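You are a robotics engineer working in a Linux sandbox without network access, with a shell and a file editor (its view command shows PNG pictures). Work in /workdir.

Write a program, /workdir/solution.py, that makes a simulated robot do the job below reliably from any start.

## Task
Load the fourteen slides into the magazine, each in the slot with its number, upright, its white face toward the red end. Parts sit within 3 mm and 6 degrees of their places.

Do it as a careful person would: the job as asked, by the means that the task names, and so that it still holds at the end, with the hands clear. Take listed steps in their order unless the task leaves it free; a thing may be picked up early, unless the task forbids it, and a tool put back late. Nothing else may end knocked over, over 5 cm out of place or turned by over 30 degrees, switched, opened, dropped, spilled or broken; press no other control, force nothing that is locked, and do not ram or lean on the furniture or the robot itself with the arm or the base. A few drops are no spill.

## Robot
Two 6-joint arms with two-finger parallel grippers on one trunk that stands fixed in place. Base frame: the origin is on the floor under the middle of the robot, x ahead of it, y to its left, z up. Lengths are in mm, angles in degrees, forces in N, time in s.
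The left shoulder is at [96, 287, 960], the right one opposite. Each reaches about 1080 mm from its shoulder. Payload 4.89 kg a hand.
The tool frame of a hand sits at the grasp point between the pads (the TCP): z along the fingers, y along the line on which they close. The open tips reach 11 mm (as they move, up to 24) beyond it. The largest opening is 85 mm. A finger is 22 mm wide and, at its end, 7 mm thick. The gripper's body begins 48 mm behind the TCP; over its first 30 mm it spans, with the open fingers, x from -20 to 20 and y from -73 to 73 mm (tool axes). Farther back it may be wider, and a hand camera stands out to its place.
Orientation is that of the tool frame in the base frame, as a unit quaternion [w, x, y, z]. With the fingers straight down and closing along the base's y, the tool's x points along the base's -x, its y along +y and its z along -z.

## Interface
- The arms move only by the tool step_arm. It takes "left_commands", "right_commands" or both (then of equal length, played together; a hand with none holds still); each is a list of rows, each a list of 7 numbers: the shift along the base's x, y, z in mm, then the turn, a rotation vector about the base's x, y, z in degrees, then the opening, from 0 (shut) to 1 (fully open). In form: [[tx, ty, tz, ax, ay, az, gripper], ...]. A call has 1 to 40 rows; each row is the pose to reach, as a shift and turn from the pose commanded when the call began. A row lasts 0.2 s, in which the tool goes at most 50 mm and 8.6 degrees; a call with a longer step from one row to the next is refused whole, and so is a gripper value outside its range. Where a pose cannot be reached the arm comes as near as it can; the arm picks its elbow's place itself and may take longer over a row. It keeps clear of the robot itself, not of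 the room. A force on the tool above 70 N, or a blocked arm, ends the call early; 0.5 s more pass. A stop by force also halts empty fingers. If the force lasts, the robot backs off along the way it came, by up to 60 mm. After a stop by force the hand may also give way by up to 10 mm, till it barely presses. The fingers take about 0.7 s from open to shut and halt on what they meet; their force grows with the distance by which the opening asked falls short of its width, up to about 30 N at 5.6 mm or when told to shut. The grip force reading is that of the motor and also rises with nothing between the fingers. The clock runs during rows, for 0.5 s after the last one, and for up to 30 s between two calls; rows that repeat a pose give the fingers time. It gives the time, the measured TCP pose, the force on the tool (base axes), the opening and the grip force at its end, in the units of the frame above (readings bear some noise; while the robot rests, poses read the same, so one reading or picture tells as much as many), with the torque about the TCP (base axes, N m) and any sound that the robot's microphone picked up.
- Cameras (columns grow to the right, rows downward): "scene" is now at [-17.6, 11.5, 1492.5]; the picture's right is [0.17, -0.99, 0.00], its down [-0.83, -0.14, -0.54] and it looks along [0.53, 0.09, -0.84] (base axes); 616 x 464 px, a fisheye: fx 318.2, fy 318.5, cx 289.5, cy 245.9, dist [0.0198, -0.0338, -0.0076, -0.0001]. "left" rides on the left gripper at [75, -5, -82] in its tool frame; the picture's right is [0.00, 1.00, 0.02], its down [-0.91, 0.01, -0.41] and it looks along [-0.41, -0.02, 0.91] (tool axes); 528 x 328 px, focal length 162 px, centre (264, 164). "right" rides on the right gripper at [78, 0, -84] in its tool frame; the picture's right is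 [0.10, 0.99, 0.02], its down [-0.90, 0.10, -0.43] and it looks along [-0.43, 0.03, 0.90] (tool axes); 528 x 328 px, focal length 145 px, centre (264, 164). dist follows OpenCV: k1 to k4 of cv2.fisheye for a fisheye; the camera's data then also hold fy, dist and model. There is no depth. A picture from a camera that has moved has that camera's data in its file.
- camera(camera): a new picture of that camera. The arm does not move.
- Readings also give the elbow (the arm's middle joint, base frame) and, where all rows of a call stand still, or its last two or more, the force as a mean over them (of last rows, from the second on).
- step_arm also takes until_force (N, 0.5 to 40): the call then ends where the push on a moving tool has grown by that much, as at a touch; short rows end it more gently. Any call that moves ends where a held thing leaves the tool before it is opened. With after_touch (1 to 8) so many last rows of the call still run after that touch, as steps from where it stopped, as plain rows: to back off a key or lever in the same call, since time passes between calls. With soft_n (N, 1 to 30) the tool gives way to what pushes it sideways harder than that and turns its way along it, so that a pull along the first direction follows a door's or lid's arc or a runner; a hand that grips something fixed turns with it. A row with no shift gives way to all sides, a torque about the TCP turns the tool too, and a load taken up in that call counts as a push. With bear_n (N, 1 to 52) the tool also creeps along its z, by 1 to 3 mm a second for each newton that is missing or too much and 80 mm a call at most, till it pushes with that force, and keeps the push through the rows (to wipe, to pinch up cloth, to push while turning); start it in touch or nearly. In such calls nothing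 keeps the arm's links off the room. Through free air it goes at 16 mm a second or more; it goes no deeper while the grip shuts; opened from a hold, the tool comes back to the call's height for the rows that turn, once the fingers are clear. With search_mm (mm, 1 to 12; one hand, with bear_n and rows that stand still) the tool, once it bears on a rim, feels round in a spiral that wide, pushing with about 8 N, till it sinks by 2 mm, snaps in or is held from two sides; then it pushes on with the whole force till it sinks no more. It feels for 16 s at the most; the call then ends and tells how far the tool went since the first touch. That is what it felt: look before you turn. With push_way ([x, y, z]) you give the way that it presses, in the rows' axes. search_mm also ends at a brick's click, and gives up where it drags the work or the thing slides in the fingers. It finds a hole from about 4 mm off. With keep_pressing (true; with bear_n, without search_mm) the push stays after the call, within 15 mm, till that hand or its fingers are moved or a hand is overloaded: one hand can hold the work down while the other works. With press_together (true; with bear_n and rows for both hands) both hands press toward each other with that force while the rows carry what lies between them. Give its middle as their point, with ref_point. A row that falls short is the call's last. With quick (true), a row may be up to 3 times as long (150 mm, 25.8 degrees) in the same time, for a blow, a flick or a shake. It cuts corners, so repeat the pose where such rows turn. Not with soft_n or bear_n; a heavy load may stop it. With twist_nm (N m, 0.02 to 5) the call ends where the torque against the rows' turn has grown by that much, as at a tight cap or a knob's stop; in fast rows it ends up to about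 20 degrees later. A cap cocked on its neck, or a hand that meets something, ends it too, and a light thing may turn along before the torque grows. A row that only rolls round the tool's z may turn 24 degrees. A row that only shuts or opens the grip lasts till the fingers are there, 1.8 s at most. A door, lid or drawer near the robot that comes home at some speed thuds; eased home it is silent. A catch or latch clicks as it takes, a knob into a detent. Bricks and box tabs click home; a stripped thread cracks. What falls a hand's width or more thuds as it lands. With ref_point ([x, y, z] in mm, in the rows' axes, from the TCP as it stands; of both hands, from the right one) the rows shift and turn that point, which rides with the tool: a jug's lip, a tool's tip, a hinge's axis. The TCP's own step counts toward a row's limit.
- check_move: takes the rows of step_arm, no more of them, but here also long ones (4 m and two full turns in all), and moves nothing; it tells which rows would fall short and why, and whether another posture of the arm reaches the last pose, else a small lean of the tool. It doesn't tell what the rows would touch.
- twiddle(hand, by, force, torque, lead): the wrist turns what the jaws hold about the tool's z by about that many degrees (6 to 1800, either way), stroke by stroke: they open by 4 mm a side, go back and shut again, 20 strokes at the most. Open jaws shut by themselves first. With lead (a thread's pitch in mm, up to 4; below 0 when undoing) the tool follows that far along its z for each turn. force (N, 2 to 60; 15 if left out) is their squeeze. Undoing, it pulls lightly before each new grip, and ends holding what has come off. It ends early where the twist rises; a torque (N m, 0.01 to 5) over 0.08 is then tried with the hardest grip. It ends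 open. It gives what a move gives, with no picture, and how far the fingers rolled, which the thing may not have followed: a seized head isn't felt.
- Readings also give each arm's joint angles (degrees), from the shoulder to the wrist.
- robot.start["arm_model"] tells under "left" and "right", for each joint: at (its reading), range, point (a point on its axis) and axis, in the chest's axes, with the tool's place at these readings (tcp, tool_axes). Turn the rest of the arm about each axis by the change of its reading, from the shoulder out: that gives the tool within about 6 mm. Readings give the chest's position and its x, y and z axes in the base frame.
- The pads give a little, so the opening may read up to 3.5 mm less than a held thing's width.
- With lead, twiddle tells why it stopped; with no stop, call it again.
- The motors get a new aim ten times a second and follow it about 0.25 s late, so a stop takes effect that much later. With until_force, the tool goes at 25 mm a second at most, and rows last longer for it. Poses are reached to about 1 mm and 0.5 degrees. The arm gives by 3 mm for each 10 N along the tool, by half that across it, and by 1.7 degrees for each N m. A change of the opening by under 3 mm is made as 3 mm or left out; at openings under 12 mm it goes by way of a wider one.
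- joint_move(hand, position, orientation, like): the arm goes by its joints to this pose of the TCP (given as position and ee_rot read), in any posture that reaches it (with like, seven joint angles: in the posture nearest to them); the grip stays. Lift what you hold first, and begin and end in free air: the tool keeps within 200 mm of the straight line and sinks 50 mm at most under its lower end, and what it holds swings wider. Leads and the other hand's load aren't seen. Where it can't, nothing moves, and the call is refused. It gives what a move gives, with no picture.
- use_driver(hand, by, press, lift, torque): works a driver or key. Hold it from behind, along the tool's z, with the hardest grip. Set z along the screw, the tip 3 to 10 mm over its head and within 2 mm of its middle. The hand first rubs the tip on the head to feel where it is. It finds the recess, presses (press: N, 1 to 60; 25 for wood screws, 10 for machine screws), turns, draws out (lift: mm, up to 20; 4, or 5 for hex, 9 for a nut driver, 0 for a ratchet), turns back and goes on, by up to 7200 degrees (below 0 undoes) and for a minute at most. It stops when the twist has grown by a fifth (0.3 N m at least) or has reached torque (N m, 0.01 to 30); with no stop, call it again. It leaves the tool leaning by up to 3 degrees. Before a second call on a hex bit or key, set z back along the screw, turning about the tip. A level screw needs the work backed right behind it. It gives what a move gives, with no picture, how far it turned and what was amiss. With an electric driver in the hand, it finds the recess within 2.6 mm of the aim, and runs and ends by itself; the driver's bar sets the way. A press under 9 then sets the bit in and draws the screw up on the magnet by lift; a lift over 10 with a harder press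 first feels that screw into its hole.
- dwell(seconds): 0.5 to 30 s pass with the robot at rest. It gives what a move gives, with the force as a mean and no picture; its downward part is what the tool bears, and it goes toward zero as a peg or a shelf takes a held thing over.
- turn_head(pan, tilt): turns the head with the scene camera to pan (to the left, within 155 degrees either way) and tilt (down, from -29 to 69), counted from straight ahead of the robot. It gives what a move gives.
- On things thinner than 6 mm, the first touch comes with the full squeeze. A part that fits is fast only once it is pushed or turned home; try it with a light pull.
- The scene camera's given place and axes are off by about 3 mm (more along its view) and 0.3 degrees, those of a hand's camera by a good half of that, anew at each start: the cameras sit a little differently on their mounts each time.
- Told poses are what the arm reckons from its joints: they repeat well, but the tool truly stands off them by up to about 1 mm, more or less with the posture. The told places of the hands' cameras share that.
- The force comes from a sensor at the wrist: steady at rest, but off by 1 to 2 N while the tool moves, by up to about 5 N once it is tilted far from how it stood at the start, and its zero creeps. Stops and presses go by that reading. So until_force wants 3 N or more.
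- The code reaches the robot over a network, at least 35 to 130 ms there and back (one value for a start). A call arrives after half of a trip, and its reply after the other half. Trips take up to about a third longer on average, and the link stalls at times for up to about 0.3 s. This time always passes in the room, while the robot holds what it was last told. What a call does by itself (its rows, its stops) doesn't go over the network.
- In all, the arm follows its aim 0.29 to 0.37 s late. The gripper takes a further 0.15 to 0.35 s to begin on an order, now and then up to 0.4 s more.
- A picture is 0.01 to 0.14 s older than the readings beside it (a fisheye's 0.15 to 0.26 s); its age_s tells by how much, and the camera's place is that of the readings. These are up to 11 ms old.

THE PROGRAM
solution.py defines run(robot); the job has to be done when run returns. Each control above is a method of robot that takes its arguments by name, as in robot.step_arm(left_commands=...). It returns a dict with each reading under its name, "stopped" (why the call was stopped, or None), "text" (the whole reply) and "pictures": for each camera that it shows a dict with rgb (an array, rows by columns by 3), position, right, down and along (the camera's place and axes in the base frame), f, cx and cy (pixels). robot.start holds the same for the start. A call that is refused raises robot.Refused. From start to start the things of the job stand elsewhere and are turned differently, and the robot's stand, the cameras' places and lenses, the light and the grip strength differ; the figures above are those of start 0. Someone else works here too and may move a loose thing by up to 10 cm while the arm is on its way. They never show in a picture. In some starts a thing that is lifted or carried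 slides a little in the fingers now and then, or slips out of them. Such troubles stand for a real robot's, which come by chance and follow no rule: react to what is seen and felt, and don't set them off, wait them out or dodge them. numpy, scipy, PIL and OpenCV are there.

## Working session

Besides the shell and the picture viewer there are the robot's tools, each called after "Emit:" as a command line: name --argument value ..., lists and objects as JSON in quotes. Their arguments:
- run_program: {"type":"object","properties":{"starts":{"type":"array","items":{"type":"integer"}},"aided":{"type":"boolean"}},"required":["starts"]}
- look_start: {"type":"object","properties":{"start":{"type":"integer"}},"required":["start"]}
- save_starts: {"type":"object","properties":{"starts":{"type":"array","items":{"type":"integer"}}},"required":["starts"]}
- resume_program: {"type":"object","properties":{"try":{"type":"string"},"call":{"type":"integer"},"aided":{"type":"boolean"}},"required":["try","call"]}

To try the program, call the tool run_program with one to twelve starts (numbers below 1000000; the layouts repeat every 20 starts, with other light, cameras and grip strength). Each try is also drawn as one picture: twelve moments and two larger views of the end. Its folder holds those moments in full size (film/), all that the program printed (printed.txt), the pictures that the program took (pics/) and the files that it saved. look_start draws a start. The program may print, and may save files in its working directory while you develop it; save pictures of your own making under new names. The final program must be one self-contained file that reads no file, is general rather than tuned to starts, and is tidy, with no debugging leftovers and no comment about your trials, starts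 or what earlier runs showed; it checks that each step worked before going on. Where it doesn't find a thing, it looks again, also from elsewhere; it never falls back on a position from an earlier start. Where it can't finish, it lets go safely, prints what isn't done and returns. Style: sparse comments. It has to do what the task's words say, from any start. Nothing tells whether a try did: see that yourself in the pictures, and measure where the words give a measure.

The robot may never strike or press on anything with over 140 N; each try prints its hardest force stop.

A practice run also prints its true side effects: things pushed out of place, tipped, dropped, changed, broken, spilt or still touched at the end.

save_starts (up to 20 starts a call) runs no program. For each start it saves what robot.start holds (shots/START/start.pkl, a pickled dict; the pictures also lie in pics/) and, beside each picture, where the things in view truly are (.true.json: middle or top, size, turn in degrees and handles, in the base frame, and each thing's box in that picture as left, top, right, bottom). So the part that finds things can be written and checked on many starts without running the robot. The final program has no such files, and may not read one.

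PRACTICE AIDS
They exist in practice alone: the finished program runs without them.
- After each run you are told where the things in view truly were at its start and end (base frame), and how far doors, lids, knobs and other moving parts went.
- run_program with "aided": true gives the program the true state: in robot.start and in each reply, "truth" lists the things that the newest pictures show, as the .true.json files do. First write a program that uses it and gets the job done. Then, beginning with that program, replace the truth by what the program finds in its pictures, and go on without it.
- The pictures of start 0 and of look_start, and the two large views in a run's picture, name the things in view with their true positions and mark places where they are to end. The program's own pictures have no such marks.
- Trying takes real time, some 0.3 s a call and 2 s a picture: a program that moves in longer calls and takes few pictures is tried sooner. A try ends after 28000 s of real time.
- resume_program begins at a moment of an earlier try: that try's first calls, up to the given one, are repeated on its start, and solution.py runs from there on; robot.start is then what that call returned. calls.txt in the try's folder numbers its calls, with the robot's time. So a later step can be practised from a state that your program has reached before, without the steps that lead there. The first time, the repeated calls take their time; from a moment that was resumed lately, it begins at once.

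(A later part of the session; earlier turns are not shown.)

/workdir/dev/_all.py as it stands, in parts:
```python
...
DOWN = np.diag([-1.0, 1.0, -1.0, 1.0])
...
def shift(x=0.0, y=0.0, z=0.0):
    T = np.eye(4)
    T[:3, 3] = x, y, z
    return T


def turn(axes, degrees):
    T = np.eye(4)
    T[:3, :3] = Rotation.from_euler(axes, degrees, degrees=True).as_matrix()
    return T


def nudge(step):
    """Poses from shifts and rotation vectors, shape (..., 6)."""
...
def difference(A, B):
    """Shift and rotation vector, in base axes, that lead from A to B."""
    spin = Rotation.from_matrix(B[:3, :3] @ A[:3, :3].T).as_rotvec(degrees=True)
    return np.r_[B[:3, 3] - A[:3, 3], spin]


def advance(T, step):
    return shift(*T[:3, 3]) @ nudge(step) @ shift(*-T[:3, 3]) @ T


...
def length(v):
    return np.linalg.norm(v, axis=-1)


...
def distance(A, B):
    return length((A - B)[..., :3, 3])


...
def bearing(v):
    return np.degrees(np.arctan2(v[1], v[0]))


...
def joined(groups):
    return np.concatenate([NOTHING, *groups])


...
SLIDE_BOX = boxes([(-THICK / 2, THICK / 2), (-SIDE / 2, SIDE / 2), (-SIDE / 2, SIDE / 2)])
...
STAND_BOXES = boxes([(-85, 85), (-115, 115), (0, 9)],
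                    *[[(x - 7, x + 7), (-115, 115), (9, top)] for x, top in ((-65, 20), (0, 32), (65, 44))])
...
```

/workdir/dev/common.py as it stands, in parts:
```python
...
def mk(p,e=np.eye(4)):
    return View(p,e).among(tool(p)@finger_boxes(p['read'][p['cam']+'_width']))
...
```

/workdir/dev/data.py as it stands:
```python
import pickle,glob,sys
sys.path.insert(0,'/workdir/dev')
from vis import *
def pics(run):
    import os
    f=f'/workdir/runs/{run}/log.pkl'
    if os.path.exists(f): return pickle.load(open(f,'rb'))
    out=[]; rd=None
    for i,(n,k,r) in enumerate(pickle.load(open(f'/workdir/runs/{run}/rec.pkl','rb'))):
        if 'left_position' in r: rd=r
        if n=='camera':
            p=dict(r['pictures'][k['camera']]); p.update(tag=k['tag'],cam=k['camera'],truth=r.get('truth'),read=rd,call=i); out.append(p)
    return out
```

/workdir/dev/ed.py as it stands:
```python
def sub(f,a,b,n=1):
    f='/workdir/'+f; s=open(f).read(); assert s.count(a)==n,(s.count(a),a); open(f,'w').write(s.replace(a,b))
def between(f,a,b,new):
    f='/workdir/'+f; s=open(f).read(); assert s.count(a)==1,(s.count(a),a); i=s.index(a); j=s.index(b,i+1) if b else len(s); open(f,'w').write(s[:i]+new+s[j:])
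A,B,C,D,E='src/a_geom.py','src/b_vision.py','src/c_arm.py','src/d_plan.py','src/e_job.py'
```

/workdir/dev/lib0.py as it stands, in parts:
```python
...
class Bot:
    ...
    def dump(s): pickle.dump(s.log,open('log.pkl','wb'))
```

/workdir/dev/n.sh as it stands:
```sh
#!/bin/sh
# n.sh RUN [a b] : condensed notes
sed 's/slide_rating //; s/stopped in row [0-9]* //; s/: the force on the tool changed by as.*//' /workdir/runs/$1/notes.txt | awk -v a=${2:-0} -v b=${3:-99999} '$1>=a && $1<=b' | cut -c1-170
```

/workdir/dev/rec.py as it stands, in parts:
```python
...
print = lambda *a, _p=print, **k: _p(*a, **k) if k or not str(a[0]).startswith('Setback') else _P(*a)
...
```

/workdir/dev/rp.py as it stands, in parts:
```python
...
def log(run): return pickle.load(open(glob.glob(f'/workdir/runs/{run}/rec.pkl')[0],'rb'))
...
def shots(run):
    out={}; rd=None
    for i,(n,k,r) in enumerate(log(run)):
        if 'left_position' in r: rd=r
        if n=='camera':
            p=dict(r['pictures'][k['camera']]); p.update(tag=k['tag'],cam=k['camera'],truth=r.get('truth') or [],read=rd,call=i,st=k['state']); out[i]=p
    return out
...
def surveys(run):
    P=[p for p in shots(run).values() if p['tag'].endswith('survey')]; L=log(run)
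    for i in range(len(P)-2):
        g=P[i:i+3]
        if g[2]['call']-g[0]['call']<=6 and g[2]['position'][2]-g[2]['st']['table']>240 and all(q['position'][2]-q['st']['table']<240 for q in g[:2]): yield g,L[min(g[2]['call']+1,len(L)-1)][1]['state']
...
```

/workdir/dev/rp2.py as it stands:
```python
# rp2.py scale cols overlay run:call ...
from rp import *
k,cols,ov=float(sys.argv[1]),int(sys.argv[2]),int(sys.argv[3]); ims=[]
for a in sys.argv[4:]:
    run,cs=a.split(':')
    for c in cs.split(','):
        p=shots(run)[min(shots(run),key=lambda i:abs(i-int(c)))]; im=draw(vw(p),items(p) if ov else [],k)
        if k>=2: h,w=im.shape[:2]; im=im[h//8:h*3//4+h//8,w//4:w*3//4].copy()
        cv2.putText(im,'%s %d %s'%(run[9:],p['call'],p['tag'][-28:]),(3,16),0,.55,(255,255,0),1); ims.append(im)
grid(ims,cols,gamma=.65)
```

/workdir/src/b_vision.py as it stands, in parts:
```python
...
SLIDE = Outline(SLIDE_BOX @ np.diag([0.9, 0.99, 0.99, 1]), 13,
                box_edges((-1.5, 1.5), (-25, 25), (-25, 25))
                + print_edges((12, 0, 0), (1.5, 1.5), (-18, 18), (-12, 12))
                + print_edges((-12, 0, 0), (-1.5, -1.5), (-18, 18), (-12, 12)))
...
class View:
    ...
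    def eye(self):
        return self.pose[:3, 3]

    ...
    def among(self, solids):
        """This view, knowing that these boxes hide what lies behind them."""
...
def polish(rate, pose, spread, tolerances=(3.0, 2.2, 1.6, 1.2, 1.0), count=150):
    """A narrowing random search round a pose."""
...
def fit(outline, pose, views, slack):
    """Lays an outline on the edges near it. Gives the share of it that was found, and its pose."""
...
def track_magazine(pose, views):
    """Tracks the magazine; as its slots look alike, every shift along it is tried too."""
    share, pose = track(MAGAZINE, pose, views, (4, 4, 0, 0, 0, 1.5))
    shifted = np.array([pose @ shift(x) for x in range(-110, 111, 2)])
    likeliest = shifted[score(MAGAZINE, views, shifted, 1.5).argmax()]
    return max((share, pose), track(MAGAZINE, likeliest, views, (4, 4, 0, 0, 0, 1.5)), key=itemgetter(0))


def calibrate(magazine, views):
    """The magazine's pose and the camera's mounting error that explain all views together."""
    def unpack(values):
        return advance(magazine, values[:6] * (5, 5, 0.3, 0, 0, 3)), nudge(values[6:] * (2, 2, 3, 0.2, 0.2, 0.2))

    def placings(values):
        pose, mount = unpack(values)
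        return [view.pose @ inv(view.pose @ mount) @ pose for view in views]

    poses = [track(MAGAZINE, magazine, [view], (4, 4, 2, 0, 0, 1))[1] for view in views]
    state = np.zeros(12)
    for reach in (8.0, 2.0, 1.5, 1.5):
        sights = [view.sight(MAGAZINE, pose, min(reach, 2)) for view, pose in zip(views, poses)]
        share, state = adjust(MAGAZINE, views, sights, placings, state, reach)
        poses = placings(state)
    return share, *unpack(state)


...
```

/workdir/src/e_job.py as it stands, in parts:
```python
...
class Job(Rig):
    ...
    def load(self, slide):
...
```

```bash
cd /workdir && grep Setback runs/038_start7777/notes.txt | cut -c1-60 | head -32; echo; grep "Setback\|inspect" runs/038_start15000/notes.txt | cut -c1-100; echo; grep Setback runs/038_start91206/notes.txt; dev/n.sh 038_start7777 0 130 | cut -c1-140
```

```text
246 Setback: a slide is not where it was seen
283 Setback: a slide is not where it was seen
320 Setback: a slide is not where it was seen
332 Setback: a slide is not where it was seen
353 Setback: a slide is not where it was seen
371 Setback: a slide is not where it was seen
434 Setback: a slide is not where it was seen
507 Setback: a slide is not where it was seen
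572 Setback: a slide is not where it was seen
637 Setback: a slide is not where it was seen
730 Setback: a slide's number cannot be read
807 Setback: a slide is not where it was seen
823 Setback: the magazine is not where it was seen
871 Setback: a slide is not where it was seen
938 Setback: stopped in row 2 (right hand): the held thing l
1037 Setback: a slide's number cannot be read
1116 Setback: no handover brings the slide upright
1189 Setback: no handover brings the slide upright
1210 Setback: the magazine is not where it was seen
1283 Setback: a slide's number cannot be read
1425 Setback: a slide's number cannot be read
1559 Setback: a slide's number cannot be read
1656 Setback: a slide is not where it was seen
1746 Setback: a slide's number cannot be read
1822 Setback: the slide slipped out of the right hand
1899 Setback: no handover brings the slide upright
1996 Setback: a slide's number cannot be read
2068 Setback: the left hand did not get hold of the slide
2178 Setback: the magazine is not where it was seen
2242 Setback: a slide is not where it was seen
2316 Setback: a slide is not where it was seen
2413 Setback: a slide's number cannot be read

215 Setback: the slide slipped out of the left hand
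420 Setback: the slide slipped out of the left hand
457 inspect [1, 2, 4, 8, 9, 10, 11, 13, 14] seated 11 loose 3 
506 Setback: no handover brings the slide upright
532 inspect [1, 8, 9, 11, 13] seated 12 loose 1 
565 inspect [2, 3, 4, 8, 9, 11, 12, 13, 14] seated 12 loose 1 
601 inspect [14] seated 12 loose 1 
704 inspect [1, 3, 4, 5, 6, 8, 9, 10, 11, 12, 13, 14] seated 13 loose 0 
746 inspect range(1, 15) seated 13 loose 0 
786 inspect [2, 3, 4, 5, 6, 8, 9, 11, 12, 13] seated 13 loose 0 
820 inspect [8, 11, 12, 13, 14] seated 13 loose 0 
924 inspect [2, 3, 4, 5, 6, 8, 9, 13] seated 13 loose 0 
968 inspect range(1, 15) seated 13 loose 0 
1010 inspect [3, 4, 5, 6, 8, 9, 11, 12, 13, 14] seated 13 loose 0 
1038 inspect [1, 8, 14] seated 13 loose 0 
1153 inspect [3, 4, 5, 6, 8, 9, 10, 11, 12, 13, 14] seated 13 loose 0 
1198 inspect range(1, 15) seated 13 loose 0 
1241 inspect [2, 3, 4, 5, 6, 8, 9, 11, 12, 13] seated 13 loose 0 
1266 inspect [13, 14] seated 13 loose 0 
1279 Setback: the right hand did not get hold of the slide
1322 inspect [1, 2, 3, 5, 6, 9, 10, 11, 12, 13, 14] seated 13 loose 0 
1357 inspect [2, 3, 4, 5, 6, 8, 9, 12, 13] seated 13 loose 0 
1382 inspect [13, 14] seated 13 loose 0 
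1438 inspect [2, 3, 4, 5, 6, 8, 9, 12, 13] seated 13 loose 0 
1484 inspect range(1, 15) seated 13 loose 0 
1524 inspect [1, 2, 3, 4, 5, 6, 8, 12, 13, 14] seated 13 loose 0 
1555 inspect [11, 12, 13, 14] seated 13 loose 0 
1570 Setback: a slide is not where it was seen
1591 inspect [6, 9, 10, 11, 13] seated 13 loose 0 
1624 inspect [2, 4, 5, 6, 8, 11, 12, 13, 14] seated 13 loose 1 
1640 Setback: the left hand did not get hold of the slide
1672 inspect [3, 6, 8, 9, 10, 11, 13, 14] seated 13 loose 1 
1676 Setback: a slide is not where it was seen
1706 inspect [1, 2, 3, 6, 8, 9, 10, 14] seated 9 loose 0 
1714 STOP search/survey/inspect/read_slot/travel/cross/ease/feel stopped in row 13 (right hand): the
1714 TROUBLE inspect something is in the way of the right hand
1714 Setback: something is in the way of the right hand
1771 inspect [1, 2, 3, 8, 11, 12, 13, 14] seated 13 loose 0 
1812 inspect [2, 3, 4, 5, 6, 8, 12, 13, 14] seated 13 loose 0 
1855 inspect range(1, 15) seated 13 loose 0 
1897 inspect [2, 3, 4, 5, 6, 8, 9, 11, 12, 13, 14] seated 13 loose 0 
1975 inspect [2, 3, 4, 5, 6, 7, 8, 12, 13, 14] seated 14 loose 0 
2017 inspect range(1, 15) seated 14 loose 0 

260 Setback: the slide slipped out of the right hand
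303 Setback: the slide slipped out of the right hand
432 Setback: no handover brings the slide upright
452 Setback: the slide slipped out of the right hand
6 find_magazine 0.86 [ 673.7  345.   740.    -0.    -0.  -133.6] 
9 STOP prepare/feel_table/feel (right hand)
10 feel_table 744.3 
13 find_magazine 0.86 [ 671.   343.8  744.3   -0.    -0.  -134.5] 
27 calibrate 0.97 [-2.  -1.1 -0.1  0.   0.  -0.3] [-0.5 -2.8  0.5 -0.2 -0.2 -0.1] n=5 
38 calibrate 0.90 [ 2.3  3.2 -0.1  0.   0.   0.3] [ 0.7  3.1 -2.6  0.3 -0.1  0.1] n=5 
45 track stand 0.89 [14.9  9.2  1.1] 
45 track stand 0.76 [14.9  9.1  1. ] 
45 find_slides [675. 653.]: 0.81 0.80 0.78 0.75 0.75 0.71 0.70 
52 track stand 0.79 [14.5  3.  -1.7] 
52 track stand 0.73 [11.4  2.5 -1.5] 
52 find_slides [725.  65.]: 0.66 0.63 0.62 0.61 0.58 0.60[740.  71.  55.] n[-1.  -0.  -0.2] z[ 0.2  0.  -1. ] 0.52 
55 sight 0.69 
57 sight 0.70 
59 sight 0.71 
59 read_band 11 0.89 0.76 
61 sight 0.71 
61 read_band 11 0.91 0.73 
61 plan_pick left [ 0.   0.  36.5  0.   0.   0. ] 62.0 slide [636. 667.  34.] n[ 1.  -0.1 -0. ] z[-0. -0. -1.] 
63 sight 0.72 
63 read_band 11 0.92 0.75 
67 find_hold 0.83 d[-0.2  0.1  0.9 -0.2  0.1  0.1] n=1 
67 read_band 11 0.85 0.67 
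71 fit mag 0.84 [ 1.8  0.9 -0.3] 
72 find_hold 0.78 d[ 0.   0.2 -0.  -0.1  0.6 -0. ] n=1 
72 read_band 11 0.86 0.68 
74 STOP insert/feel (left hand)
77 fit mag 0.85 [0.4 1.6 0.2] 
81 fit mag 0.93 [-0.3  0.4 -0.1] 
81 read_band 11 0.89 0.69 
81 load DONE 1 t=172 
83 sight 0.75 
85 sight 0.76 
87 sight 0.81 
87 read_band 2 0.89 0.73 
89 sight 0.75 
89 read_band 2 0.92 0.73 
89 plan_pick left [ 0.   0.  36.5  0.   0.   0. ] 62.0 slide [617. 592.  34.] n[ 1.  -0.1 -0. ] z[-0. -0. -1.] 
91 sight 0.77 
91 read_band 2 0.90 0.70 
95 find_hold 0.85 d[-0.4  0.1 -0.3 -0.2  0.1  0. ] n=1 
95 read_band 2 0.88 0.65 
99 fit mag 0.94 [0.4 0.  0.1] 
100 find_hold 0.78 d[ 0.2  0.1  0.2 -0.   1.1 -0.1] n=1 
100 read_band 2 0.85 0.63 
103 fit mag 0.94 [-0.2 -0.1 -0. ] 
107 fit mag 0.96 [ 0.2 -0.   0. ] 
107 read_band 2 0.89 0.69 
107 load DONE 2 t=217 
109 sight 0.88 
111 sight 0.77 
113 sight 0.81 
113 read_band 14 0.91 0.73 
115 sight 0.83 
115 read_band 14 0.90 0.68 
115 plan_pick left [ 0.   0.  36.5  0.   0.   0. ] 62.0 slide [698. 739.  47.] n[ 1.  -0.1 -0. ] z[-0. -0. -1.] 
117 sight 0.83 
117 read_band 14 0.93 0.72 
121 find_hold 0.84 d[ 0.   0.1 -0.2 -0.1  0.2 -0.3] n=1 
121 read_band 14 0.86 0.65 
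125 fit mag 0.92 [-0.4 -0.4 -0. ] 
126 find_hold 0.83 d[-0.1  0.3 -0.1  0.  -0.1  0.1] n=1 
126 read_band 14 0.87 0.64 
129 fit mag 0.91 [ 0.2  0.3 -0. ] 
```

```bash
cd /workdir/dev && ./n.sh 038_start7777 238 375 | cut -c1-130 | grep -v "TROUBLE\|track" | head -70; python rp2.py 2 3 0 038_start7777:30,34,246,283,320,353
```

```text
240 sight 0.39 
242 sight 0.62 
244 sight 0.32 
246 sight 0.10 
246 Setback: a slide is not where it was seen
252 find_slides [683.  76.]: 0.72 0.67 0.65 0.63 0.68[739.  70.  55.] n[1.  0.  0.2] z[ 0.2  0.  -1. ] 0.54 
254 sight 0.55 
254 read_band 3 0.83 0.82 
256 sight 0.76 
256 read_band 1 0.95 0.90 
256 plan_pick left [ 0.   0.  36.5  0.   0.   0. ] 62.0 slide [695. 159.  34.] n[-1.   0.2 -0. ] z[ 0. -0. -1.] 
259 sight 0.52 
261 sight 0.46 
265 find_hold 0.91 d[ 2.3 -0.   0.2 -0.2  0.1 -0.1] n=1 
265 read_band 1 0.88 0.77 
268 fit mag 0.93 [0.2 0.1 0. ] 
269 find_hold 0.79 d[-0.   0.3  1.  -0.2  0.5 -0.4] n=1 
269 read_band 1 0.86 0.75 
272 fit mag 0.93 [-0.   0.1  0. ] 
276 fit mag 0.95 [-0.1 -0.1 -0. ] 
276 read_band 1 0.91 0.84 
276 load DONE 8 t=514 
279 sight 0.71 
281 sight 0.71 
283 sight 0.29 
283 Setback: a slide is not where it was seen
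289 find_slides [735.  -1.]: 0.58 0.62 0.54 0.52 
291 sight 0.74 
291 read_band 10 0.90 0.77 
293 sight 0.75 
293 read_band 10 0.96 0.76 
293 plan_pick left [ 0.   0.  36.5  0.   0.   0. ] 62.0 slide [742. 149.  47.] n[-1. -0. -0.] z[ 0.  0. -1.] 
296 sight 0.34 
298 sight 0.51 
302 find_hold 0.91 d[2.  0.2 0.7 0.1 0.3 0.5] n=1 
302 read_band 10 0.89 0.71 
305 fit mag 0.95 [-0.2 -0.  -0. ] 
306 find_hold 0.85 d[ 0.4  0.1  0.  -0.3  0.6 -0.2] n=1 
306 read_band 10 0.90 0.70 
309 fit mag 0.88 [-0.1 -0.  -0. ] 
313 fit mag 0.95 [-0. -0.  0.] 
313 read_band 10 0.92 0.73 
313 load DONE 9 t=585 
316 sight 0.70 
318 sight 0.81 
320 sight 0.17 
320 Setback: a slide is not where it was seen
326 find_slides [737.  78.]: 0.64 0.58 0.56 0.56 0.54 
328 sight 0.81 
330 sight 0.82 
332 sight 0.12 
332 Setback: a slide is not where it was seen
338 find_slides [802.  78.]: 0.60 0.60 0.56 0.51 
344 find_slides [739.  69.]: 0.64 0.60 0.58 0.57 0.50 
346 sight 0.76 
348 sight 0.79 
351 sight 0.31 
351 read_band 10 0.70 0.67 
353 sight 0.22 
353 Setback: a slide is not where it was seen
359 find_slides [834. 154.]: 0.66 0.60 
365 find_slides [741.  68.]: 0.68 0.59 0.55 0.52 0.55[802. 149.  67.] n[ 1.  -0.   0.2] z[-0.2 -0.1  1. ] 
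367 sight 0.63 
369 sight 0.66 
371 sight 0.29 
371 Setback: a slide is not where it was seen
```

View /workdir/m1.png

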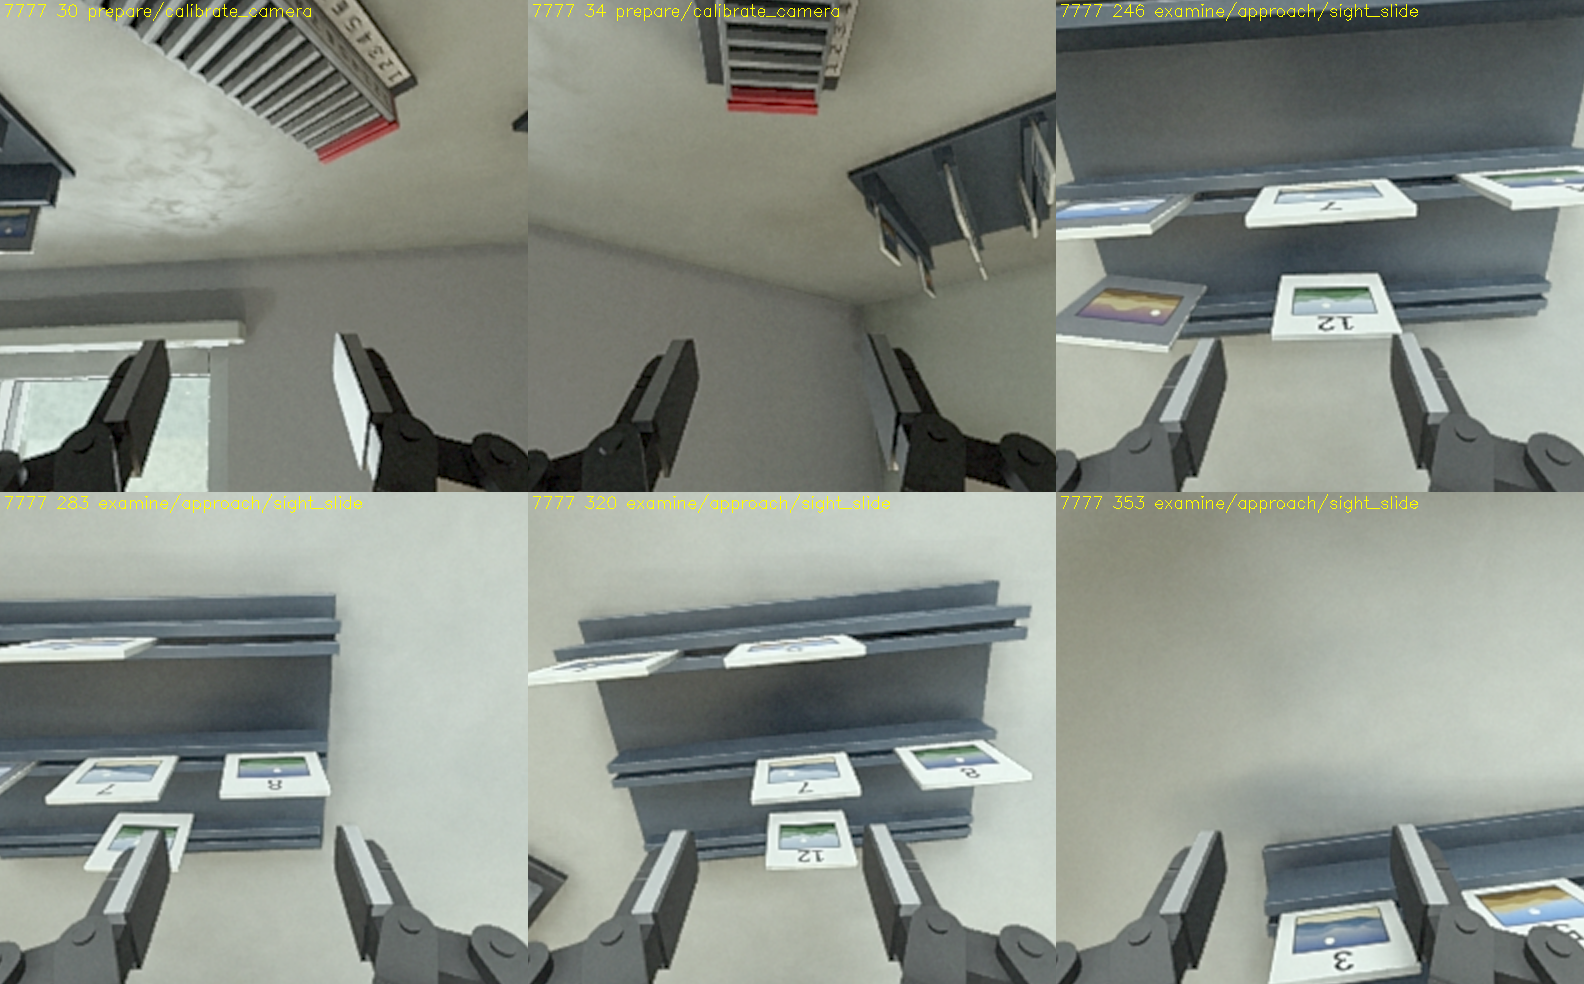

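```bash
cd /workdir/dev && cat common.py | head -40; cat > mkcal.py <<'E'
from rp import *
import os,re
out={}
for f in sorted(glob.glob('/workdir/runs/0[23]*/rec.pkl')):
    run=f.split('/')[3]
    S=shots(run); c=[p for p in S.values() if p['tag'].endswith('calibrate_camera')]
    sl=[p for p in S.values() if p['tag'].endswith('sight_slide')]
    out[run]=c
    print(run,' | '.join(l.split(' ',2)[2].strip() for l in open(f'/workdir/runs/{run}/notes.txt') if ' calibrate ' in l),flush=True)
pickle.dump(out,open('cal2.pkl','wb'))
E
python mkcal.py | sed 's/  */ /g' | cut -c1-190
```

```text
import sys,time,os
sys.path.insert(0,'/workdir/dev')
from data import *
exec(compile(''.join(open(f).read() for f in sorted(glob.glob('/workdir/src/*.py'))),'/workdir/dev/_all.py','exec'))
open('/workdir/dev/_all.py','w').write(''.join(open(f).read() for f in sorted(glob.glob('/workdir/src/*.py'))))
np.set_printoptions(suppress=True,precision=2,linewidth=170)
def tool(p,cam=None):
    cam=cam or p['cam']; r=p['read']; w,x,y,z_=r[cam+'_ee_rot']; T=shift(*r[cam+'_position']); T[:3,:3]=Rotation.from_quat([x,y,z_,w]).as_matrix(); return T
def mk(p,e=np.eye(4)):
    return View(p,e).among(tool(p)@finger_boxes(p['read'][p['cam']+'_width']))
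def tmag(L):
    m=[t for p in L for t in p['truth'] if t['name']=='slide magazine'][0]; return shift(*m['centre'][:2],m['foot_top_z'][0])@turn('z',m['yaw'])
def tstands(L):
    o=[]
    for p in L:
        for t in p['truth']:
            if t['name']=='sorting stand' and all(length(q[:2,3]-t['centre'][:2])>100 for q in o): o.append(shift(*t['centre'][:2],t['foot_top_z'][0])@turn('z',t['yaw']+90))
    return o
def draw(v,items,k=2,im=None):
    if im is None: im=cv2.resize(v.rgb,None,fx=k,fy=k,interpolation=cv2.INTER_CUBIC).clip(0,255).astype(np.uint8)
    for o,T,c in items:
        m=apply(T,o.middles); h=o.halves@T[:3,:3].T*.5
        tw=apply(inv(T),v.eye)-o.middles
        ok=((o.faces@tw[...,None])[...,0].max(1)>0)&(first_hit(v.eye,m-v.eye,T@o.solids)>1)&v.shows(m)
        for a,b in zip(v.project(m-h)[ok],v.project(m+h)[ok]): cv2.line(im,tuple((((a+.5)*k-.5)*16).astype(int)),tuple((((b+.5)*k-.5)*16).astype(int)),c,1,cv2.LINE_AA,4)
    return im
RUNS=[f'006_start{s}' for s in (1,4,5,6,7,9)]+[f'007_start{s}' for s in (21,22,24,27)]+[f'009_start{s}' for s in (25,26,29,41,44)]
CAL=pickle.load(open('/workdir/dev/cal.pkl','rb')) if os.path.exists('/workdir/dev/cal.pkl') else {}
020_start28 0.95 [-0.6 0. 0.3 0. 0. -0.4] [-0.2 0.3 -2.4 0.1 0.1 -0.1] n=5 | 0.96 [-2.3 -1.5 -0.6 0. 0. -0.4] [-2. -0.2 2.9 0.2 -0.3 0.1] n=5
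020_start45 0.94 [-1.7 -0.9 -0.2 0. 0. 0. ] [-0.2 0.4 -2.9 -0. -0.1 0. ] n=5 | 0.96 [-1. -0.1 0.2 0. 0. 0.2] [-0.1 -0.2 -2.8 -0.1 -0.1 -0.1] n=5
020_start46 0.97 [-1.3 -0.5 0.3 0. 0. -0. ] [ 1.5 -1.4 -2.5 0. -0.1 0.1] n=5 | 0.94 [ 2.5 -5.2 -0. 0. 0. -0.2] [-4.1 -0.5 -2.4 -0.1 -0.3 0.1] n=5
020_start49 0.97 [-1.5 -0.5 0.4 0. 0. 0.2] [-0.6 -2.3 -2.1 0.1 0. 0. ] n=5 | 0.98 [ 1.9 -0.4 -0.3 0. 0. -0.1] [-1.5 -1.3 0.6 0.1 -0. 0.1] n=5
021_start43 0.97 [-3.2 -2. 0.6 0. 0. -0. ] [-2.9 -1.4 -3.4 -0.3 -0.1 0.2] n=5 | 0.96 [ 0.3 0.2 -0. 0. 0. 0.1] [-1. -0.8 2.1 0.1 -0.1 -0.1] n=5
021_start45 0.95 [-1.6 -1. 0. 0. 0. 0. ] [-0.2 0.4 -3.2 -0.1 -0.1 0. ] n=5 | 0.97 [-1.1 -0.3 0.2 0. 0. 0.2] [-0.2 -0.1 -2.9 -0.2 -0.1 -0.1] n=5
021_start64 0.97 [ 0.3 -1.1 0.4 0. 0. 0.3] [-1.6 -0.8 1.9 -0.3 0.1 0. ] n=5 | 0.95 [ 1.6 -1.2 0. 0. 0. 0.1] [-1.8 1.5 -0.6 0.1 -0.1 -0. ] n=5
021_start67 0.95 [-0.3 -1.2 0.2 0. 0. -0.2] [-0.8 -1.3 0.6 0.1 -0.2 0.1] n=5 | 0.98 [-0.4 1.7 -0.1 0. 0. -0.1] [-1.9 0.7 0.2 0. 0. 0.2] n=5
022_start61 0.93 [-1. -0.1 0.2 0. 0. 0.1] [-0.7 -0.9 1.6 -0. 0.1 0. ] n=5 | 0.97 [ 3.5 -0.5 0.4 0. 0. -0.6] [-3.8 -2.2 -1.8 -0.3 0.1 -0.1] n=5
022_start62 0.96 [-5.1 1.7 -0.3 0. 0. -0. ] [-0.3 -1.1 -5.7 0.1 -0.1 0.1] n=5 | 0.97 [ 0.9 -0. -0.2 0. 0. 0. ] [-3.1 -0.3 -0.7 -0. 0.1 0.1] n=5
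022_start64 0.96 [ 0.3 -0.7 0.5 0. 0. 0.2] [-0.7 -1.4 1.6 -0.5 -0.2 0. ] n=5 | 0.95 [ 1.8 -1.3 -0. 0. 0. 0.1] [-1.7 1.5 -0.5 0.2 -0.1 -0. ] n=5
022_start66 0.97 [-1.6 -3.3 0.2 0. 0. -0.3] [-1.4 -2.4 -3.5 0.2 -0.1 0.2] n=5 | 0.94 [ 0.8 -8.1 0.3 0. 0. 0.2] [-2.1 0.8 -1.1 0.1 0.1 -0.1] n=5
022_start80 0.94 [-0. -0. -0. 0. 0. 0.] [ 0.3 -0.7 -0. -0.1 0. -0. ] n=5 | 0.98 [ 2.4 -0.7 0.3 0. 0. 0.2] [-1.3 0. -1.5 0. -0.2 -0.1] n=4
023_start100 0.94 [ 1.7 2.2 -0.9 0. 0. 0.1] [-0.7 -1.2 -1.6 0.5 0.2 0.1] n=5 | 0.97 [ 0.2 -0.6 0.9 0. 0. -0.2] [-1.7 -1.1 -0.4 -0.3 0.1 0.2] n=4
023_start101 0.95 [-1.3 -0.4 0.1 0. 0. 0.2] [ 1.2 -2.6 -1.9 -0.1 -0.2 0. ] n=5 | 0.97 [ 4.1 -1.1 0.6 0. 0. 0.1] [-4.5 1.5 -2. -0.3 0.3 0.1] n=5
023_start102 0.95 [ 0.3 -0.3 0.4 0. 0. -0.1] [-0.6 -0.8 1.8 -0.1 -0.1 0. ] n=5 | 0.96 [-0.1 1. -0.2 0. 0. 0.3] [-0.7 0.5 1.5 -0.1 0.1 0. ] n=5
023_start103 0.93 [ 0.6 0.3 0.5 0. 0. -0.1] [-1.5 -1.9 2.4 -0.1 0.1 0.1] n=5 | 0.97 [-3.5 -1.4 -0.3 0. 0. -0. ] [-3. -1.1 0.2 -0.1 -0.1 -0.3] n=5
023_start104 0.97 [-0. 0. -0.2 0. 0. 0.1] [-0.3 -0.4 -0.2 -0. 0. 0. ] n=5 | 0.98 [ 3.4 -1.2 0.1 0. 0. -0.2] [-2.2 -0.6 -0.6 -0.1 -0.3 -0. ] n=5
023_start106 0.94 [-1.4 -1.6 0.5 0. 0. 0. ] [-0.9 -1.8 -2. -0.3 -0. -0. ] n=5 | 0.95 [-0. -2.1 0.3 0. 0. 0.1] [-2. -0.3 1.3 -0. -0.1 -0.1] n=5
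023_start107 0.90 [-4.4 5. 0.6 0. 0. 0. ] [-0.7 -4.5 -3. 0. -0.1 0. ] n=5 | 0.97 [ 0.1 0.3 -0.4 0. 0. -0.2] [-1. -0.1 -0.8 0. -0.1 0.1] n=5
023_start109 0.95 [-0.5 0.4 0.3 0. 0. 0.4] [-1.8 -1.3 -1.7 -0.2 0.1 -0. ] n=5 | 0.98 [ 0.9 -0.6 0.2 0. 0. 0.2] [-1.4 0.5 0.9 0. 0. -0.2] n=5
024_start105 0.94 [-0.7 -2.5 -0.1 0. 0. 0. ] [-1.7 0.1 -1.3 0.1 0.1 0.1] n=5 | 0.96 [-4.9 -5.8 0.5 0. 0. -0.1] [-1.8 -0.3 -0. -0.2 -0.1 0.1] n=5
024_start108 0.96 [1.2 0.1 0.5 0. 0. 0.1] [ 0.7 -1.5 1.3 -0.2 -0. 0. ] n=5 | 0.98 [ 0.2 0. -0.1 0. 0. 0. ] [ 0.3 0.1 -0.8 0.1 -0.1 -0.1] n=5
030_start17 0.96 [ 0.1 -0.3 -0.1 0. 0. -0.2] [ 0.6 -0.4 0.5 -0.1 -0.1 0. ] n=5 | 0.91 [ 0.6 -0.3 0.2 0. 0. -0.3] [-0.3 -1.3 2.6 -0.1 -0. 0. ] n=5
030_start37 0.69 [ 0.5 0.9 -0.2 0. 0. 0.2] [ 0.8 1.8 -2.4 0.2 0.1 0.1] n=5 | 0.62 [ 3.2 4.3 -0.5 0. 0. -2.6] [ 3.7 1.4 0.8 0.2 -0. 0.1] n=5 | 0.57 [ 7.6 8.9 -0.2 0. 0. -0.1] [-0.1 2.3 -2.9 0
030_start57 0.98 [-0.9 -0.9 0.2 0. 0. -0.2] [ 1.1 -2. -1.5 0. -0.2 0. ] n=5 | 0.85 [-0.7 0.1 -0. 0. 0. 0.1] [ 0.7 -0.3 0.2 -0. 0.1 -0.1] n=5 | 0.86 [ 0.6 -0.6 -0. 0. 0. 0.1] [-0.4 0.6 -1.1 0
031_start18 0.97 [-1. 0.6 0.4 0. 0. -0.1] [-1.2 -0.2 -0.6 0.1 -0.1 -0. ] n=5 | 0.96 [ 0.1 -0.1 0.1 0. 0. -0.1] [-0.2 0.9 -0.5 0. -0. 0.1] n=5
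031_start30 0.98 [-0.2 0.6 0.3 0. 0. 0.2] [ 0.5 -3.8 0.2 -0.1 0.1 -0.1] n=5 | 0.95 [-3.4 -2.3 -0.5 0. 0. 0. ] [-1.8 0.2 -2. 0.1 -0.4 -0.1] n=5
031_start36 0.94 [-1.1 0.7 0.5 0. 0. 0.2] [-0.4 -2.5 0.2 -0.1 0. -0.1] n=5 | 0.98 [ 1. -0. -0.3 0. 0. -0.6] [-1.1 0.4 1. 0.4 -0. -0.2] n=5
031_start37 0.97 [4.4 4.9 0.5 0. 0. 0.6] [ 1.1 -4. 1.7 -0.1 0. 0.1] n=5 | 0.94 [-1.6 -1. 0.2 0. 0. -0.4] [ 0.2 -1.2 -1. 0. -0.1 -0.2] n=5
031_start57 0.98 [-0.8 -0.9 0.1 0. 0. -0. ] [ 0.7 -2.1 -1.2 0.1 -0.1 -0. ] n=5 | 0.83 [-0.5 -0.5 -0. 0. 0. 0.3] [-0.3 0.5 -2.2 -0.3 0.2 -0.1] n=5 | 0.84 [-1.4 -0.1 0. 0. 0. 0. ] [ 1. 0.1 -2.
031_start77 0.94 [ 0.1 -1.7 -0.3 0. 0. -0. ] [-1.3 -0.9 3.5 -0. -0. -0.1] n=5 | 0.95 [-0.1 -0.9 0.1 0. 0. -0. ] [-0.8 -0.1 -0.2 0.1 -0. -0. ] n=5
034_start201 0.98 [-1. -1.3 0.2 0. 0. 0.1] [-1.3 -1.8 -0.2 -0.2 0. 0.1] n=5 | 0.97 [ 1.4 -0.9 -0.3 0. 0. -0.1] [-1.4 1.2 -0.4 0.1 -0.1 -0. ] n=5
034_start206 0.95 [ 1.4 0.8 0.4 0. 0. -0.2] [ 1.1 -0.3 4.6 -0.2 -0.2 0.1] n=5 | 0.94 [ 1. -1.2 0.1 0. 0. -0. ] [-1.9 -0.4 -1. -0.2 0.1 0. ] n=5
035_start201 0.98 [-1.1 -1.3 0.2 0. 0. 0.1] [-1.2 -1.7 -0.2 -0.2 0. 0. ] n=5 | 0.97 [ 1.4 -0.9 -0.2 0. 0. -0.1] [-1.4 1.5 -0.2 0.2 -0.1 0. ] n=5
035_start203 0.95 [-3.4 1.1 0.2 0. 0. 0.1] [-0.1 -3. -2.3 -0.1 0.1 0. ] n=5 | 0.95 [-3.6 0.6 0. 0. 0. 0. ] [-2.5 0.2 -2.2 0. -0.2 0. ] n=5
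038_start15000 0.97 [ 0.5 -0.7 0.1 0. 0. 0.2] [ 0.8 -1.5 1.1 0.1 0.1 0. ] n=5 | 0.89 [ 1.5 -0.9 0.2 0. 0. 0.4] [-2.4 -0. 2.9 0.2 -0. 0.1] n=5
038_start7777 0.97 [-2. -1.1 -0.1 0. 0. -0.3] [-0.5 -2.8 0.5 -0.2 -0.2 -0.1] n=5 | 0.90 [ 2.3 3.2 -0.1 0. 0. 0.3] [ 0.7 3.1 -2.6 0.3 -0.1 0.1] n=5
038_start91206 0.96 [-0.1 0.2 0.2 0. 0. -0.8] [-1.1 -1.9 1. -0. 0.2 0. ] n=5 | 0.98 [ 0.8 -0.4 0.3 0. 0. 0.2] [-1.2 -0.3 -1.1 -0.2 0. -0.1] n=5
```

```bash
cd /workdir/dev && cat > mkcal2.py <<'E'
from rp import *
out={}
for f in sorted(glob.glob('/workdir/runs/0[23]*/rec.pkl')):
    run=f.split('/')[3]
    if run=='030_start37': continue
    L=log(run); S=shots(run); c=[p for p in S.values() if p['tag'].endswith('calibrate_camera')]
    mags=[p['st']['mag'] for p in S.values() if p['tag'].endswith('read_slot')][:8]
    if not mags: continue
    ref=advance(mags[0],np.median([difference(mags[0],m) for m in mags],0))
    sv=[g for g,st in list(surveys(run))[:2]]
    out[run]=dict(cal=c,ref=ref,sv=sv)
    s=''
    for cam in ('left','right'):
        cc=[p for p in c if p['cam']==cam]
        if cc:
            m=L[cc[-1]['call']+1][1]['state']['mag']; az=[bearing((ref[:3,3]-p['position'])) for p in cc[-5:]]
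            s+=' %s %s spread %3.0f dist %3.0f |'%(cam[0],difference(ref,m)[[0,1,5]].round(1),np.ptp(np.unwrap(np.sort(az),period=360)),np.mean([length(ref[:3,3]-p['position']) for p in cc[-5:]]))
    print(run,s,flush=True)
pickle.dump(out,open('cal2.pkl','wb'))
E
python mkcal2.py | sed 's/  */ /g' | tail -26
```

```text
022_start80 l [-0.3 -0. -0.1] spread 229 dist 203 | r [-0.2 0.1 -0. ] spread 239 dist 195 |
023_start100 l [ 0.3 -0.6 0. ] spread 222 dist 204 | r [ 0.8 -0.9 0. ] spread 238 dist 194 |
023_start101 l [ 0.2 -0.1 -0. ] spread 194 dist 204 | r [-0.1 -0.3 0.3] spread 238 dist 203 |
023_start102 l [ 0.1 0. -0.1] spread 188 dist 204 | r [-0.6 -0.1 -0. ] spread 243 dist 203 |
023_start103 l [-0.5 0.1 -0. ] spread 183 dist 204 | r [-0. 0.4 0.1] spread 239 dist 204 |
023_start104 l [-0.2 0. -0. ] spread 245 dist 204 | r [ 0.5 -0.2 0.1] spread 239 dist 203 |
023_start106 l [ 0.2 -0. -0. ] spread 248 dist 202 | r [-0.7 1. -0.1] spread 243 dist 203 |
023_start107 l [-0.8 0.1 0. ] spread 237 dist 203 | r [-0.3 0.2 0.1] spread 235 dist 204 |
023_start109 l [ 0.1 -0.5 -0. ] spread 271 dist 202 | r [-0.1 -0.4 -0.1] spread 241 dist 204 |
024_start105 l [-0.1 0.2 0. ] spread 254 dist 203 | r [ 0.6 0.4 -0.1] spread 241 dist 203 |
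024_start108 l [-0.1 -0.1 -0. ] spread 220 dist 204 | r [-0.2 -0.1 0.4] spread 240 dist 204 |
030_start17 l [-0.1 0.1 -0. ] spread 273 dist 204 | r [-0.9 -0.3 -0.3] spread 100 dist 221 |
030_start57 l [0.1 0.2 0. ] spread 253 dist 203 | r [ 1.1 -0.3 0.1] spread 60 dist 216 |
031_start18 l [0. 0.5 0.2] spread 223 dist 203 | r [-0.2 -0.9 -0.1] spread 242 dist 203 |
031_start30 l [ 0.1 -0. -0. ] spread 208 dist 204 | r [ 0.2 -0.3 -0. ] spread 239 dist 204 |
031_start36 l [ 0.8 -0.2 -0. ] spread 244 dist 203 | r [ 0.5 -0.5 -0.3] spread 244 dist 203 |
031_start37 l [ 0. -0. 0.] spread 259 dist 202 | r [-1. 0.2 0.2] spread 100 dist 221 |
031_start57 l [-0. 0.3 -0. ] spread 252 dist 203 | r [ 2.1 -3. -0.3] spread 85 dist 216 |
031_start77 l [-0.1 0.1 0.1] spread 209 dist 204 | r [-0.2 0.9 0.1] spread 99 dist 222 |
034_start201 l [-0.2 0.1 0. ] spread 207 dist 204 | r [0.5 0.2 0.2] spread 244 dist 204 |
034_start206 l [-0.3 -0. 0.1] spread 230 dist 203 | r [ 1.1 0.9 -0.1] spread 240 dist 204 |
035_start201 l [0. 0.1 0.1] spread 211 dist 204 | r [0.7 0.3 0.1] spread 241 dist 204 |
035_start203 l [-0.3 -0. -0.1] spread 240 dist 203 | r [-0.4 -0.2 -0. ] spread 238 dist 199 |
038_start15000 l [-0.2 0. -0. ] spread 198 dist 204 | r [ 0.3 0. -0.1] spread 242 dist 199 |
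038_start7777 l [ 0.1 0.5 -0. ] spread 189 dist 205 | r [-0.5 3.4 0.1] spread 100 dist 221 |
038_start91206 l [0. 0. 0.] spread 258 dist 203 | r [-0.2 -0.3 0.1] spread 240 dist 203 |
```

```bash
cd /workdir/dev && python - <<'E'
from ed import *
sub(B,'''def calibrate(magazine, views):
    """The magazine's pose and the camera's mounting error that explain all views together."""
    def unpack(values):
        return advance(magazine, values[:6] * (5, 5, 0.3, 0, 0, 3)), nudge(values[6:] * (2, 2, 3, 0.2, 0.2, 0.2))
''','''def calibrate(magazine, views, doubt):
    """The camera's mounting error and the magazine's pose, which is off by about the doubt, that explain all views."""
    def unpack(values):
        return (advance(magazine, values[:6] * (doubt, doubt, 0.3, 0, 0, 3)),
                nudge(values[6:] * (2, 2, 3, 0.2, 0.2, 0.2)))
''')
E
cat > t71.py <<'E'
from rp import *
np.set_printoptions(precision=1)
C=pickle.load(open('cal2.pkl','rb'))
TR=[(738,66,22,91),(739,-12,22,91),(737,144,22,91),(803,67,34,91),(802,145,34,91),(686,65,9.5,87),(689,155,9.5,79)]
for run in sys.argv[1:]:
    L=log(run); S=shots(run); c=C[run]; cc=[p for p in c['cal'] if p['cam']=='right']; first=L[cc[0]['call']][1]['state']['mag']; tb=cc[0]['st']['table']
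    P=[p for p in S.values() if p['cam']=='right' and p['tag'].endswith('sight_slide') and p['call']<420]
    tr=[shift(x,y,tb+z+25)@turn('z',a-90)@DOWN for x,y,z,a in TR]
    def ev(e):
        o=[]
        for t in tr:
            V=[mk(p,e).among(joined([a@SLIDE_BOX for a in p['st']['loose'] if distance(a,t)>12]+[s@STAND_BOXES for s in p['st']['stands']])) for p in P if any(distance(a,t)<12 for a in p['st']['loose']) and length(p['position'][:2]-t[:2,3])<100][:8]
            if len(V)>1: s,q=fit(SLIDE,polish(partial(score,SLIDE,V),t,(2,2,0,0,0,1))[1],V,(2,2,0,0,0,2)); o.append((s,*(q-t)[:2,3]))
        o=np.array(o); return '%.2f err %s'%(o[:,0].mean(),o[:,1:].mean(0))
    print(run,'none',ev(np.eye(4)))
    for k in range(0,len(cc),5):
        V=[mk(p) for p in cc[k:k+5]]
        for name,m,d in (('free',track_magazine(first,V)[1],5),('0.5',first,.5),('0.2',first,.2)):
            s,m2,e=calibrate(m,V,d); print('  ',name,'%.2f'%s,difference(first,m2)[[0,1,5]],difference(np.eye(4),e),ev(e),flush=True)
E
(python t71.py 038_start7777 030_start17 031_start37 > /tmp/a.txt & python t71.py 031_start57 030_start57 031_start77 > /tmp/b.txt; wait); cat /tmp/a.txt /tmp/b.txt | sed 's/  */ /g'
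```

```text
038_start7777 none 0.84 err [1.3 1.4]
 free 0.90 [-0.6 2.9 0.1] [ 0.7 3.1 -2.6 0.3 -0.1 0.1] 0.78 err [1.9 1.6]
 0.5 0.86 [-0.8 0.3 -0.1] [-0.9 1.8 -4.2 -0.1 -0.2 0.1] 0.80 err [1.6 0.8]
 0.2 0.86 [-0.1 -0. 0.1] [-1.8 2.3 -4.2 0. -0.1 -0. ] 0.80 err [1.5 0.3]
030_start17 none 0.74 err [ 2.2 -0.6]
 free 0.91 [-0.8 -0.4 -0.3] [-0.3 -1.3 2.6 -0.1 -0. 0. ] 0.79 err [ 1.2 -1. ]
 0.5 0.91 [ 0.1 -0.5 -0.3] [-1.6 -1.3 2. -0.2 -0. 0.2] 0.77 err [ 1.1 -1.1]
 0.2 0.91 [ 0.1 -0.3 -0.3] [-1.2 -1.3 2. -0.2 -0. 0.1] 0.77 err [ 0.8 -1.1]
031_start37 none 0.88 err [-0.6 -0.2]
 free 0.94 [-1. 0.2 0.2] [ 0.2 -1.2 -1. 0. -0.1 -0.2] 0.89 err [-0. -0.1]
 0.5 0.95 [-0.7 0.2 0.2] [-0.2 -1.2 -1.2 -0. -0.1 -0.2] 0.89 err [ 0. -0.1]
 0.2 0.95 [-0.3 0.1 0.2] [-0.9 -1.2 -1.5 -0.1 -0.1 -0.1] 0.90 err [0.3 0.2]
031_start57 none 0.76 err [0.9 1. ]
 free 0.83 [0.6 0.2 0. ] [-0.3 0.5 -2.2 -0.3 0.2 -0.1] 0.75 err [1.5 1.1]
 0.5 0.82 [0.5 0.2 0. ] [-0.2 0.7 -2.3 -0.3 0.1 -0.1] 0.75 err [1.4 1. ]
 0.2 0.82 [0.3 0.1 0. ] [-0.1 1.1 -2.4 -0.2 0.1 -0.1] 0.75 err [1.4 1. ]
 free 0.83 [-0.6 0.1 -0.1] [ 1.3 0.5 -1.8 -0. -0.1 -0.2] 0.74 err [1.5 0.8]
 0.5 0.83 [-0.4 0.2 -0.1] [ 1.3 0.6 -1.6 -0. -0.1 -0.3] 0.75 err [1.2 1. ]
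 0.2 0.83 [-0.1 0.1 -0.1] [ 1.2 0.8 -1.4 0. -0.1 -0.3] 0.76 err [1.2 1.1]
 free 0.84 [-2.8 -1.2 -0. ] [ 1.6 -0.6 -0.1 0. 0. -0.2] 0.72 err [0.6 1.1]
 0.5 0.85 [-0.4 -0.1 -0. ] [ 0.8 -0.6 0.5 0. -0. -0.2] 0.74 err [0.8 0.9]
 0.2 0.86 [-0. 0. -0.1] [ 0.4 -0.9 1. 0. -0. -0.1] 0.75 err [1. 0.9]
030_start57 none 0.76 err [-0.1 0.5]
 free 0.85 [ 0.4 0.7 -0.1] [ 0.7 -0.3 0.2 -0. 0.1 -0.1] 0.76 err [-0.3 0.4]
 0.5 0.85 [ 0.3 0.5 -0.1] [ 0.7 -0.2 0. -0. 0.1 -0.1] 0.76 err [-0.2 0.4]
 0.2 0.85 [ 0.2 0.1 -0.1] [ 0.6 0.1 -0.3 -0. 0.1 -0.1] 0.77 err [0.2 0.4]
 free 0.86 [ 1.1 -0.6 0.1] [-0.5 0.8 -1.2 0. -0.1 -0.3] 0.75 err [0.1 0.5]
 0.5 0.86 [ 0.5 -0.3 0.1] [ 0. 0.4 -1.7 -0.1 -0.1 -0.2] 0.76 err [0.3 0.6]
 0.2 0.85 [ 0.1 -0.1 0.1] [ 0.3 0.2 -2. -0.2 -0. -0.2] 0.76 err [0.3 0.7]
031_start77 none 0.84 err [0.1 0.2]
 free 0.95 [-0.1 0.8 0. ] [-0.8 -0.1 -0.2 0.1 -0. -0. ] 0.86 err [0.3 0. ]
 0.5 0.94 [-0.1 0.7 0. ] [-1. -0.1 -0.2 0.1 0. -0. ] 0.86 err [0.3 0. ]
 0.2 0.95 [-0. 0.4 -0. ] [-1.4 0.1 -0.2 0.1 0. 0.1] 0.85 err [ 0. -0.1]
```

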